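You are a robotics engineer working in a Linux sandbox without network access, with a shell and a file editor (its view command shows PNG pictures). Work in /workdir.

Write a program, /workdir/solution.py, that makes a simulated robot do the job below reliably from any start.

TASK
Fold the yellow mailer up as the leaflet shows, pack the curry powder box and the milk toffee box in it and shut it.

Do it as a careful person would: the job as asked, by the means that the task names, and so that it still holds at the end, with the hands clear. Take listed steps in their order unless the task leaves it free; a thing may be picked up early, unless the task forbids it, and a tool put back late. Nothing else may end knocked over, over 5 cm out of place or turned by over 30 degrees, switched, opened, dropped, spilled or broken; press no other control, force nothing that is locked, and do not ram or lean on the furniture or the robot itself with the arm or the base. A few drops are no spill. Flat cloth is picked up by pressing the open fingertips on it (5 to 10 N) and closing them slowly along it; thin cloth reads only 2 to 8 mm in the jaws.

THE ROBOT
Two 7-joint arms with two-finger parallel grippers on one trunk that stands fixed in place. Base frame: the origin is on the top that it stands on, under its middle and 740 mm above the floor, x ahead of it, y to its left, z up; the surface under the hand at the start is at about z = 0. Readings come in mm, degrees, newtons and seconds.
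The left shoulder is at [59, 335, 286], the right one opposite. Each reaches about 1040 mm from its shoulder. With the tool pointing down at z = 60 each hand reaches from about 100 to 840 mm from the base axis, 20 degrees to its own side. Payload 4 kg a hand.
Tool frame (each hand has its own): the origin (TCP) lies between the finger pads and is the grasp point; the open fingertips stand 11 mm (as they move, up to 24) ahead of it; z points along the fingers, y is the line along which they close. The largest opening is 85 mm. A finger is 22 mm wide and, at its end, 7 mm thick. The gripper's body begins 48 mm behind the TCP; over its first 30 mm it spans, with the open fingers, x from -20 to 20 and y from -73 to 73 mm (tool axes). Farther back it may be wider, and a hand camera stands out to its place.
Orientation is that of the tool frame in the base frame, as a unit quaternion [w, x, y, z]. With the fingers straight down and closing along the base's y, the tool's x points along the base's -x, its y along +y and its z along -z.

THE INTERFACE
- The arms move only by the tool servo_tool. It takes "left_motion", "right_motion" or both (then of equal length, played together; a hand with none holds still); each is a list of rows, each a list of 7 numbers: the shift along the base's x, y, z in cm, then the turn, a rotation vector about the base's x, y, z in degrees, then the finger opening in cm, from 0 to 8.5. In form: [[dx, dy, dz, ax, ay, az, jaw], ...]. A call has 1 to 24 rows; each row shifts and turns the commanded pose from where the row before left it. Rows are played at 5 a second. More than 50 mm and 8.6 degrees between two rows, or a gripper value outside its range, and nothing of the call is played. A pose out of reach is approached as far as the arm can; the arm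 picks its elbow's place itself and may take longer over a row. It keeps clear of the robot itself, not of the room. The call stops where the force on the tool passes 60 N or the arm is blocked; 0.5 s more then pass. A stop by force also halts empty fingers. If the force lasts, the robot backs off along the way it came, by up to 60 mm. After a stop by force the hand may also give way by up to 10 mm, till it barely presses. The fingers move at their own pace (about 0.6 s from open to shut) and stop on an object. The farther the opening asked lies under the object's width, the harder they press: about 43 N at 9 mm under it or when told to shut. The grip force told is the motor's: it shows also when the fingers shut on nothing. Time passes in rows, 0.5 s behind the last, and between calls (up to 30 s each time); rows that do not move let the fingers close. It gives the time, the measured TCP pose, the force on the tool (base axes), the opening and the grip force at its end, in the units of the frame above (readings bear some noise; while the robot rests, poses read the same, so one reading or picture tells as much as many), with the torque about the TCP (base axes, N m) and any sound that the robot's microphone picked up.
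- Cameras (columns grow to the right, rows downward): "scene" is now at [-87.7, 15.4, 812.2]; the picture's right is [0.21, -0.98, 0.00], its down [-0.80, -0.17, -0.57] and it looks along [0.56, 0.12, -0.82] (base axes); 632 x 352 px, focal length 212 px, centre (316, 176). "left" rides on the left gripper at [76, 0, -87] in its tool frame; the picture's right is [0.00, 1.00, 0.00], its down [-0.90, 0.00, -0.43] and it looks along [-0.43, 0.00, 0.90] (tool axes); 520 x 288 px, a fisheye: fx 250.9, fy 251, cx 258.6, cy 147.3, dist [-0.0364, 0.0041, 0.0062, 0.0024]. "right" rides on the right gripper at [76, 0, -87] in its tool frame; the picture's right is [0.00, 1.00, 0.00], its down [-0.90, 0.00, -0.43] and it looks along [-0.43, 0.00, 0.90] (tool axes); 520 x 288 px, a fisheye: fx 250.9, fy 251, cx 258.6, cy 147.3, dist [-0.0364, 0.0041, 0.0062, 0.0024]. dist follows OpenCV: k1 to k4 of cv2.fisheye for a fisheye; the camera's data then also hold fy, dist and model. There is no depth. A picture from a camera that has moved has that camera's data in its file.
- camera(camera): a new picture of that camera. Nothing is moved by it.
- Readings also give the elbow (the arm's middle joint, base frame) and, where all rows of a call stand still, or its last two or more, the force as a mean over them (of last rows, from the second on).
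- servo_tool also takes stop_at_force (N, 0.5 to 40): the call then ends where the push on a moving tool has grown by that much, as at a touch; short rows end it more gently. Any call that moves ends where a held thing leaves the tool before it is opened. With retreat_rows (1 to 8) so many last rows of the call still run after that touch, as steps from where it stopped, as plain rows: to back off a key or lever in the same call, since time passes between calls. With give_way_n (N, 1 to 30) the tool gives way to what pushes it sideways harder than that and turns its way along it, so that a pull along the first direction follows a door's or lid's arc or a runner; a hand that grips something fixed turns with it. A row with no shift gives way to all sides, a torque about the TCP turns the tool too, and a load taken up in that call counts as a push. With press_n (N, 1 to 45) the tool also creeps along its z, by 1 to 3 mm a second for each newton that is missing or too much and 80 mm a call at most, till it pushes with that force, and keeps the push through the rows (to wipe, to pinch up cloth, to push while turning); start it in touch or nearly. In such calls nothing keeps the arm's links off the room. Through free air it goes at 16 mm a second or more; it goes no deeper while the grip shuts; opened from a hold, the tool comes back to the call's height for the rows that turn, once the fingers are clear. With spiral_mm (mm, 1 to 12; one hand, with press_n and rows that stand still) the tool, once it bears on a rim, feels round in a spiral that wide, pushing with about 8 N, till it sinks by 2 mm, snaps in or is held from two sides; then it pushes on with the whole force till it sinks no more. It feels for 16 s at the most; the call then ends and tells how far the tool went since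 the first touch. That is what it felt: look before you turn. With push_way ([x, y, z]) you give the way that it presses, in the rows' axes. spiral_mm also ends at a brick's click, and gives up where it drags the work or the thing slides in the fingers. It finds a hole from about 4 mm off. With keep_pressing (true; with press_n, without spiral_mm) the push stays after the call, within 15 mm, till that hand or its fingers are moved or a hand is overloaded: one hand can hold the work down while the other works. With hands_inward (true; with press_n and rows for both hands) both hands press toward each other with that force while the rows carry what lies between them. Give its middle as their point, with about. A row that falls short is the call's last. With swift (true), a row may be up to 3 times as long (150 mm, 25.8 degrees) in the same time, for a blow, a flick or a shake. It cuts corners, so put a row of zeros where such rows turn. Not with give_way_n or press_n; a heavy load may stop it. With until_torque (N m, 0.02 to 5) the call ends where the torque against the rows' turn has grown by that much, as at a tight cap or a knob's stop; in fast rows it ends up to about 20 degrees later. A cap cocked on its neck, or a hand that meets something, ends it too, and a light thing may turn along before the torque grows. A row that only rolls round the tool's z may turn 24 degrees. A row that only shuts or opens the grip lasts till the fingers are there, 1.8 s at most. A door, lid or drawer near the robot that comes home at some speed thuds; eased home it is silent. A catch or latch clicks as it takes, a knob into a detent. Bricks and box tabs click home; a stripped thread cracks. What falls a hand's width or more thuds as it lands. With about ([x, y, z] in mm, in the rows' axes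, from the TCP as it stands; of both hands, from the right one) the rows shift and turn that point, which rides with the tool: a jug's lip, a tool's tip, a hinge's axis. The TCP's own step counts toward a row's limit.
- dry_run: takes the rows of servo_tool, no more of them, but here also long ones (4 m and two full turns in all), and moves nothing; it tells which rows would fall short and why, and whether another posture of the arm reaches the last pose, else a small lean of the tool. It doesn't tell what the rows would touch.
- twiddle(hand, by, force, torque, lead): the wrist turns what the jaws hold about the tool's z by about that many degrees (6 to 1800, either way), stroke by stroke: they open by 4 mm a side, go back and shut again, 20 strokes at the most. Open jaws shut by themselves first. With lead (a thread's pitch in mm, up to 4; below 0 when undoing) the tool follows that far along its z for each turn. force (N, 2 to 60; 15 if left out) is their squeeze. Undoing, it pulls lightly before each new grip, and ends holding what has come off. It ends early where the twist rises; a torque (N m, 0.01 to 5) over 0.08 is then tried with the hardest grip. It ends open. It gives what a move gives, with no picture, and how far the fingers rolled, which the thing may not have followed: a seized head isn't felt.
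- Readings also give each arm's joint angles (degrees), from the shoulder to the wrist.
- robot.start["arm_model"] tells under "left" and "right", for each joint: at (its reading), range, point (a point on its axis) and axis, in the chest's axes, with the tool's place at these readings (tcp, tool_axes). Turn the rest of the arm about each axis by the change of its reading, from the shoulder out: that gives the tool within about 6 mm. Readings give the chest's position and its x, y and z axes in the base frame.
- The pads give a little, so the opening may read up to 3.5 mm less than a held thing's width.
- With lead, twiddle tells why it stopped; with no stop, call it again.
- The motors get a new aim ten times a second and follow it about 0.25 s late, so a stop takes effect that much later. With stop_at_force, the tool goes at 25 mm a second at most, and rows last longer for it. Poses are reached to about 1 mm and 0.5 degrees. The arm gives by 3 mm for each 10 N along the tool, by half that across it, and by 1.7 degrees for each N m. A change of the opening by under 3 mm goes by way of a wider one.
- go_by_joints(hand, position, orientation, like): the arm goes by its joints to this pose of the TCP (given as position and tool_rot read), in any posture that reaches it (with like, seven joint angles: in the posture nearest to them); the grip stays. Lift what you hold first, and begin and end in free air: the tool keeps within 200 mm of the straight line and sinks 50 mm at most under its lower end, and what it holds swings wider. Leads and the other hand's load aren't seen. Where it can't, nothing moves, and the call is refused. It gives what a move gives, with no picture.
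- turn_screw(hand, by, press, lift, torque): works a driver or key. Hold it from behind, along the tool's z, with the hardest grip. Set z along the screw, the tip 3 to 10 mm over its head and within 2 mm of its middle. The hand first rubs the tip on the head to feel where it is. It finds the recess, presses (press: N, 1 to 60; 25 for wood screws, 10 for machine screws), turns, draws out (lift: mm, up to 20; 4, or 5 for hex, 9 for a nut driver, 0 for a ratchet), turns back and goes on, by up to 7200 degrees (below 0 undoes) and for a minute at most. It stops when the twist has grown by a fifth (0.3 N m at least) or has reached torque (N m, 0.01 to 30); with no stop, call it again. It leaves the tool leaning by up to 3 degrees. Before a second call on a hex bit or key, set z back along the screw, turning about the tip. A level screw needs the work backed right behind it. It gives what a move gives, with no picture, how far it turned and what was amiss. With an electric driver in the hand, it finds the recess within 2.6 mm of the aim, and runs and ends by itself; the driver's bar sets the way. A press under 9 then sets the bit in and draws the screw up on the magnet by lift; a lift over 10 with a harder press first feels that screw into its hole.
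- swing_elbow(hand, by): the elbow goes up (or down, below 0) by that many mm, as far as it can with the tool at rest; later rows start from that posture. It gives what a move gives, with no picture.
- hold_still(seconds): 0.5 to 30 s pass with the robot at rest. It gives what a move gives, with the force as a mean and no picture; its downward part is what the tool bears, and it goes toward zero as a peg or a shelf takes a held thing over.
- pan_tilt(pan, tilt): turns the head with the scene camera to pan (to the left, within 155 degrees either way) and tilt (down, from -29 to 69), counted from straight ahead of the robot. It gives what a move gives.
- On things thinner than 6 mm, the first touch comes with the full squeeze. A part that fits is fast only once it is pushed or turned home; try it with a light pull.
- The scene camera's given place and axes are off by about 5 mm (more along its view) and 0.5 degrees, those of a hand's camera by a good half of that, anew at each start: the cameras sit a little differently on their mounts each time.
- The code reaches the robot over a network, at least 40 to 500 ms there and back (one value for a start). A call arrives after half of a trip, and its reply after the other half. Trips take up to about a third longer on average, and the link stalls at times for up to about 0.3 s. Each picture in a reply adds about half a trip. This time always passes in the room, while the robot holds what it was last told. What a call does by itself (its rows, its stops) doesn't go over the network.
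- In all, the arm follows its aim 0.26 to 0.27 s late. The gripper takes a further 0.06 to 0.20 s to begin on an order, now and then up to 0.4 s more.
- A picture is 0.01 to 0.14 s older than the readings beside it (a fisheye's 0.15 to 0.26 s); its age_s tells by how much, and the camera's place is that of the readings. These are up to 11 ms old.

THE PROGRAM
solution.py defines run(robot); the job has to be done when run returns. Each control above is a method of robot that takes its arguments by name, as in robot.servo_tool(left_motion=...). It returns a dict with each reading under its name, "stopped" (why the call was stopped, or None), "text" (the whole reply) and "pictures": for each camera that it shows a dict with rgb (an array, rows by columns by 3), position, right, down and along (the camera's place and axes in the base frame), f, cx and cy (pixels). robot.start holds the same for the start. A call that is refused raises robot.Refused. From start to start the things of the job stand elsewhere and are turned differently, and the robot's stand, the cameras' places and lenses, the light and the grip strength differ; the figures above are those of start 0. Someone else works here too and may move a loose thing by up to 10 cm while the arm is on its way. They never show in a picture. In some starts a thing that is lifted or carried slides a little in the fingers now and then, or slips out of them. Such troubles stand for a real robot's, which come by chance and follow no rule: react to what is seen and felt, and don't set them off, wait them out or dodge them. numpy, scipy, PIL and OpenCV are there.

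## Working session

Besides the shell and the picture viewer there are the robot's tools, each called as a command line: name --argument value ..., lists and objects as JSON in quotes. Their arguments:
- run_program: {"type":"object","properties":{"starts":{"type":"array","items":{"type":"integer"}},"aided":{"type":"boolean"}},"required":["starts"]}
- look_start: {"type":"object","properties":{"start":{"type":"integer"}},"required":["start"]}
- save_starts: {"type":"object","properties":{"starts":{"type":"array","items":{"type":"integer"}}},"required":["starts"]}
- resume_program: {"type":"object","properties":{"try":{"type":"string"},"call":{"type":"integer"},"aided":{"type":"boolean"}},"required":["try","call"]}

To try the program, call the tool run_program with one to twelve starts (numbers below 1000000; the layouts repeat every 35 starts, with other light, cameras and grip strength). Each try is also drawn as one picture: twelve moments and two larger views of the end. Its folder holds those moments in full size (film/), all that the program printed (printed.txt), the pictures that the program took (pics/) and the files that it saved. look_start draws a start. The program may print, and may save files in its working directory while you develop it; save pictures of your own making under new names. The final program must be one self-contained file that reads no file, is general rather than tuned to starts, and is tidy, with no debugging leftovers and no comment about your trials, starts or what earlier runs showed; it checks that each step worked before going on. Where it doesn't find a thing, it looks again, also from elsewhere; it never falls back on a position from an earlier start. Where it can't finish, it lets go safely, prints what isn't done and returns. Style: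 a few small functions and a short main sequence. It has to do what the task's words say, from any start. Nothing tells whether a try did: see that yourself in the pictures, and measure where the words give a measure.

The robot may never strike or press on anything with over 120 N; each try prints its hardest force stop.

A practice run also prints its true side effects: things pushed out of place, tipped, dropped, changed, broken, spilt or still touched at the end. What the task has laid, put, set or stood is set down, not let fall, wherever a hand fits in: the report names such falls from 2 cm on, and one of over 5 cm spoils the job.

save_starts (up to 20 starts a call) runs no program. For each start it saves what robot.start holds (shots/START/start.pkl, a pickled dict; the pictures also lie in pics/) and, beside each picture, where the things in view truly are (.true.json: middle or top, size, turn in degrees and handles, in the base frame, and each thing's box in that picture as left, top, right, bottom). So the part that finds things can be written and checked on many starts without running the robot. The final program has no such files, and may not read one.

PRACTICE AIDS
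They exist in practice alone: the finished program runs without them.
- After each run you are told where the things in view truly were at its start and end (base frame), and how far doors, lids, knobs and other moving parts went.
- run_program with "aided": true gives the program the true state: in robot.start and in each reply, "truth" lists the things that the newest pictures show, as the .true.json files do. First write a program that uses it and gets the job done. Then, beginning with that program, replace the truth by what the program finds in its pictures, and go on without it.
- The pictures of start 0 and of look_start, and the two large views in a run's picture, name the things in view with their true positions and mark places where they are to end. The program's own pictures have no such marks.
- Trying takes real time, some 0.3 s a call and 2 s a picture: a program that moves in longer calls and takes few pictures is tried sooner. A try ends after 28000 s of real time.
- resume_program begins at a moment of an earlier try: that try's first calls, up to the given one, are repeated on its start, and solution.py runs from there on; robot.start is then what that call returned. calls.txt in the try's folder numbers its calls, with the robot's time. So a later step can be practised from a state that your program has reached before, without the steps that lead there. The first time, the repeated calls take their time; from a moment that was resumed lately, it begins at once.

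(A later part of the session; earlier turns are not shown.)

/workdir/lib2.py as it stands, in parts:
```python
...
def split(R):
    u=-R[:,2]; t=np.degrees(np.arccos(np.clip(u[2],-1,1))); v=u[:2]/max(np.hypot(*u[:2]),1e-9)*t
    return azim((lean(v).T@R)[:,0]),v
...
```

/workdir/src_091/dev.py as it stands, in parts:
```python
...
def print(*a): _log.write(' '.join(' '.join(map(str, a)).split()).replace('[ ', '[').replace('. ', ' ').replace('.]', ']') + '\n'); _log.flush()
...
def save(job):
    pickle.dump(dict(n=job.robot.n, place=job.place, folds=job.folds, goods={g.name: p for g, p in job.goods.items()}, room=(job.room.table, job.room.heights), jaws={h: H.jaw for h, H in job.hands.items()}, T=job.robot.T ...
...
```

```bash
cd /workdir; cmp solution.py final_091.py && echo same; ls runs | tail -15; ls runs/091_start80 | head; ls runs/091_start80/pics | tail -12
```

```text
same
090_start59
090_start64
090_start66
090_start67
090_start69
091_start80
091_start81
091_start82
091_start83
091_start84
091_start85
091_start88
091_start89
091_start90
091_start91
calls.txt
film
film.png
pics
printed.txt
solution.py
957_scene.json
957_scene.png
979_left.json
979_left.png
980_scene.json
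980_scene.png
984_left.json
984_left.png
997_left.json
997_left.png
998_scene.json
998_scene.png
```

```bash
cd /workdir; for s in 80 81 82 83 84 85 88 89 90 91; do echo $s: $(ls runs/091_start$s/film | tr '\n' ' '); done; cat runs/091_start82/printed.txt; python3 -c "
from PIL import Image
im=Image.open('runs/091_start80/film.png'); print(im.size)
import glob
for f in sorted(glob.glob('runs/091_start80/film/*')): print(f, Image.open(f).size)
"
```

```text
80: 00_0s.png 01_142s.png 02_326s.png 03_620s.png 04_774s.png 05_1091s.png 06_1276s.png 07_1524s.png 08_1712s.png 09_1991s.png 10_2120s.png 11_2283s.png
81: 00_0s.png 01_95s.png 02_327s.png 03_549s.png 04_791s.png 05_1126s.png 06_1360s.png 07_1540s.png 08_1883s.png 09_2085s.png 10_2353s.png 11_2450s.png
82: 00_0s.png 01_152s.png 02_322s.png 03_634s.png 04_949s.png 05_1187s.png 06_1427s.png 07_1631s.png 08_1975s.png 09_2275s.png 10_2376s.png 11_2556s.png
83: 00_0s.png 01_167s.png 02_365s.png 03_679s.png 04_1006s.png 05_1337s.png 06_1536s.png 07_1777s.png 08_2112s.png 09_2355s.png 10_2447s.png 11_2594s.png
84: 00_0s.png 01_95s.png 02_359s.png 03_595s.png 04_894s.png 05_1170s.png 06_1433s.png 07_1659s.png 08_1978s.png 09_2176s.png 10_2429s.png 11_2529s.png
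85: 00_0s.png 01_260s.png 02_678s.png 03_1266s.png 04_1661s.png 05_2026s.png 06_2524s.png 07_2735s.png 08_2975s.png 09_3196s.png 10_3443s.png 11_3701s.png
88: 00_0s.png 01_102s.png 02_251s.png 03_621s.png 04_808s.png 05_1060s.png 06_1279s.png 07_1466s.png 08_1712s.png 09_1964s.png 10_2146s.png 11_2361s.png
89: 00_0s.png 01_154s.png 02_502s.png 03_782s.png 04_1157s.png 05_1410s.png 06_1826s.png 07_2188s.png 08_2404s.png 09_2549s.png 10_2750s.png 11_2914s.png
90: 00_0s.png 01_140s.png 02_314s.png 03_621s.png 04_914s.png 05_1152s.png 06_1406s.png 07_1586s.png 08_1901s.png 09_2169s.png 10_2251s.png 11_2399s.png
91: 00_0s.png 01_92s.png 02_344s.png 03_575s.png 04_756s.png 05_1167s.png 06_1350s.png 07_1639s.png 08_1852s.png 09_2032s.png 10_2324s.png 11_2413s.png
59 s: folding the front wall
192 s: lifting the lid
    the milk toffee box slipped out of the fingers
275 s: lifting the lid
450 s: folding the back wall
556 s: folding an ear
684 s: folding an ear
770 s: folding an ear
995 s: folding an ear
1147 s: raising a side
1268 s: locking a side
1400 s: raising a side
1544 s: locking a side
1701 s: packing
1782 s: packing
1883 s: bending a wing
2042 s: bending a wing
2196 s: bending the tuck flap
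2330 s: shutting the lid
The mailer is packed and shut. Its back wall and lid are folded by 91 and 90 degrees.
(1280, 1000)
runs/091_start80/film/00_0s.png (640, 400)
runs/091_start80/film/01_142s.png (640, 400)
runs/091_start80/film/02_326s.png (640, 400)
runs/091_start80/film/03_620s.png (640, 400)
runs/091_start80/film/04_774s.png (640, 400)
runs/091_start80/film/05_1091s.png (640, 400)
runs/091_start80/film/06_1276s.png (640, 400)
runs/091_start80/film/07_1524s.png (640, 400)
runs/091_start80/film/08_1712s.png (640, 400)
runs/091_start80/film/09_1991s.png (640, 400)
runs/091_start80/film/10_2120s.png (640, 400)
runs/091_start80/film/11_2283s.png (640, 400)
```

View /workdir/runs/091_start82/film.png

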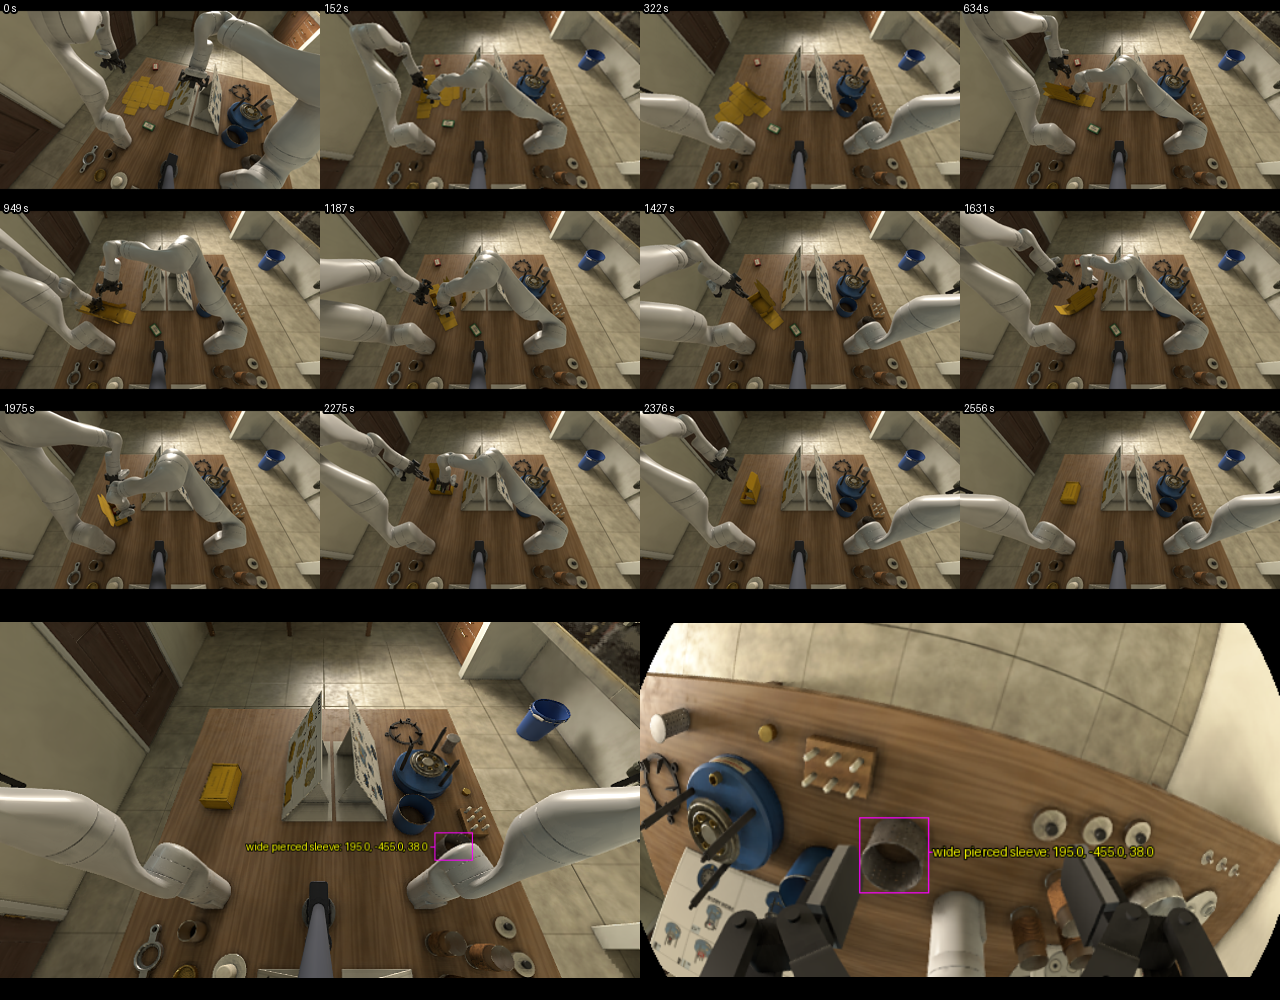

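```bash
cd /workdir; for s in 80 81 82 83 84 85 88 89 90 91; do echo "== $s"; ls runs/091_start$s/pics/*.png | sed 's#.*/##' | sort -n | tail -22 | tr '\n' ' '; echo; done; tail -5 runs/091_start80/calls.txt | cut -c1-200; cat runs/091_start80/pics/997_left.json
```

```text
== 80
1002_left.png 1015_left.png 1016_scene.png 1039_left.png 1040_scene.png 1044_left.png 1057_left.png 1058_scene.png 1062_left.png 1076_left.png 1077_scene.png 1099_left.png 1100_scene.png 1104_left.png 1118_left.png 1119_scene.png 1123_left.png 1156_left.png 1157_scene.png 1187_left.png 1188_scene.png 1192_left.png 
== 81
1039_left.png 1040_scene.png 1063_left.png 1064_scene.png 1068_left.png 1081_left.png 1082_scene.png 1086_left.png 1099_left.png 1100_scene.png 1104_left.png 1125_left.png 1126_scene.png 1130_left.png 1144_left.png 1145_scene.png 1149_left.png 1179_left.png 1180_scene.png 1210_left.png 1211_scene.png 1215_left.png 
== 82
1038_left.png 1051_left.png 1052_scene.png 1073_left.png 1074_scene.png 1078_left.png 1091_left.png 1092_scene.png 1096_left.png 1110_left.png 1111_scene.png 1133_left.png 1134_scene.png 1138_left.png 1153_left.png 1154_scene.png 1158_left.png 1188_left.png 1189_scene.png 1219_left.png 1220_scene.png 1224_left.png 
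== 83
1169_left.png 1179_right.png 1180_scene.png 1204_right.png 1205_scene.png 1209_right.png 1228_left.png 1229_scene.png 1233_left.png 1243_right.png 1244_scene.png 1266_right.png 1267_scene.png 1271_right.png 1289_left.png 1290_scene.png 1294_left.png 1326_left.png 1327_scene.png 1355_left.png 1356_scene.png 1360_left.png 
== 84
1013_left.png 1026_left.png 1027_scene.png 1050_left.png 1051_scene.png 1055_left.png 1068_left.png 1069_scene.png 1073_left.png 1087_left.png 1088_scene.png 1111_left.png 1112_scene.png 1116_left.png 1130_left.png 1131_scene.png 1135_left.png 1166_left.png 1167_scene.png 1198_left.png 1199_scene.png 1203_left.png 
== 85
1469_right.png 1470_scene.png 1475_right.png 1498_left.png 1499_scene.png 1503_left.png 1514_right.png 1515_scene.png 1536_right.png 1537_scene.png 1541_right.png 1561_left.png 1562_scene.png 1565_left.png 1587_right.png 1588_scene.png 1592_right.png 1622_right.png 1623_scene.png 1656_right.png 1657_scene.png 1661_right.png 
== 88
1012_left.png 1028_left.png 1029_scene.png 1053_left.png 1054_scene.png 1058_left.png 1071_left.png 1072_scene.png 1076_left.png 1090_left.png 1091_scene.png 1113_left.png 1114_scene.png 1118_left.png 1131_left.png 1132_scene.png 1136_left.png 1165_right.png 1166_scene.png 1195_right.png 1196_scene.png 1200_right.png 
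== 89
1317_left.png 1326_right.png 1327_scene.png 1352_right.png 1353_scene.png 1357_right.png 1375_left.png 1376_scene.png 1380_left.png 1389_right.png 1390_scene.png 1412_right.png 1413_scene.png 1417_right.png 1433_right.png 1434_scene.png 1438_right.png 1469_right.png 1470_scene.png 1503_right.png 1504_scene.png 1508_right.png 
== 90
1085_left.png 1098_left.png 1099_scene.png 1122_left.png 1123_scene.png 1127_left.png 1141_left.png 1142_scene.png 1146_left.png 1159_left.png 1160_scene.png 1181_left.png 1182_scene.png 1186_left.png 1200_left.png 1201_scene.png 1205_left.png 1235_left.png 1236_scene.png 1266_left.png 1267_scene.png 1271_left.png 
== 91
1057_left.png 1071_left.png 1072_scene.png 1095_left.png 1096_scene.png 1100_left.png 1113_left.png 1114_scene.png 1118_left.png 1131_left.png 1132_scene.png 1153_left.png 1154_scene.png 1158_left.png 1172_left.png 1173_scene.png 1177_left.png 1208_left.png 1209_scene.png 1239_left.png 1240_scene.png 1244_left.png 
1142 2272.6 s go_by_joints
1143 2272.8 s camera
1144 2275.8 s go_by_joints
1145 2280.9 s go_by_joints
1146 2282.6 s go_by_joints
{"position": [428.2, 316.8, 350.0], "right": [0.5398, -0.8417, -0.0005], "down": [-0.828, -0.5311, 0.1802], "along": [-0.1519, -0.0968, -0.9837], "f": 250.9, "cx": 258.6, "cy": 147.3, "fy": 251.0, "dist": [-0.0364, 0.0041, 0.0062, 0.0024], "model": "fisheye", "age_s": 0.173}
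```

```bash
cd /workdir; cat > v/mont.py <<'E'
import sys,glob,os
from PIL import Image,ImageDraw
run=sys.argv[1]; starts=sys.argv[3:]; out=sys.argv[2]
W,H=390,216
M=Image.new('RGB',(W*4,H*len(starts)))
for r,s in enumerate(starts):
    fs=[f for f in glob.glob(f'runs/{run}_start{s}/pics/*.png') if 'scene' not in f]
    fs.sort(key=lambda f:int(os.path.basename(f).split('_')[0]))
    for c,k in enumerate((-5,-3,-2,-1)):
        im=Image.open(fs[k]).convert('RGB').resize((W,H),Image.LANCZOS)
        ImageDraw.Draw(im).text((4,4),f'{s} {os.path.basename(fs[k])}',fill=(255,0,0))
        M.paste(im,(c*W,r*H))
M.save(out)
E
python3 v/mont.py 091 v/m1.png 80 81 82 83 84; python3 v/mont.py 091 v/m2.png 85 88 89 90 91
```

```text
(no output)
```

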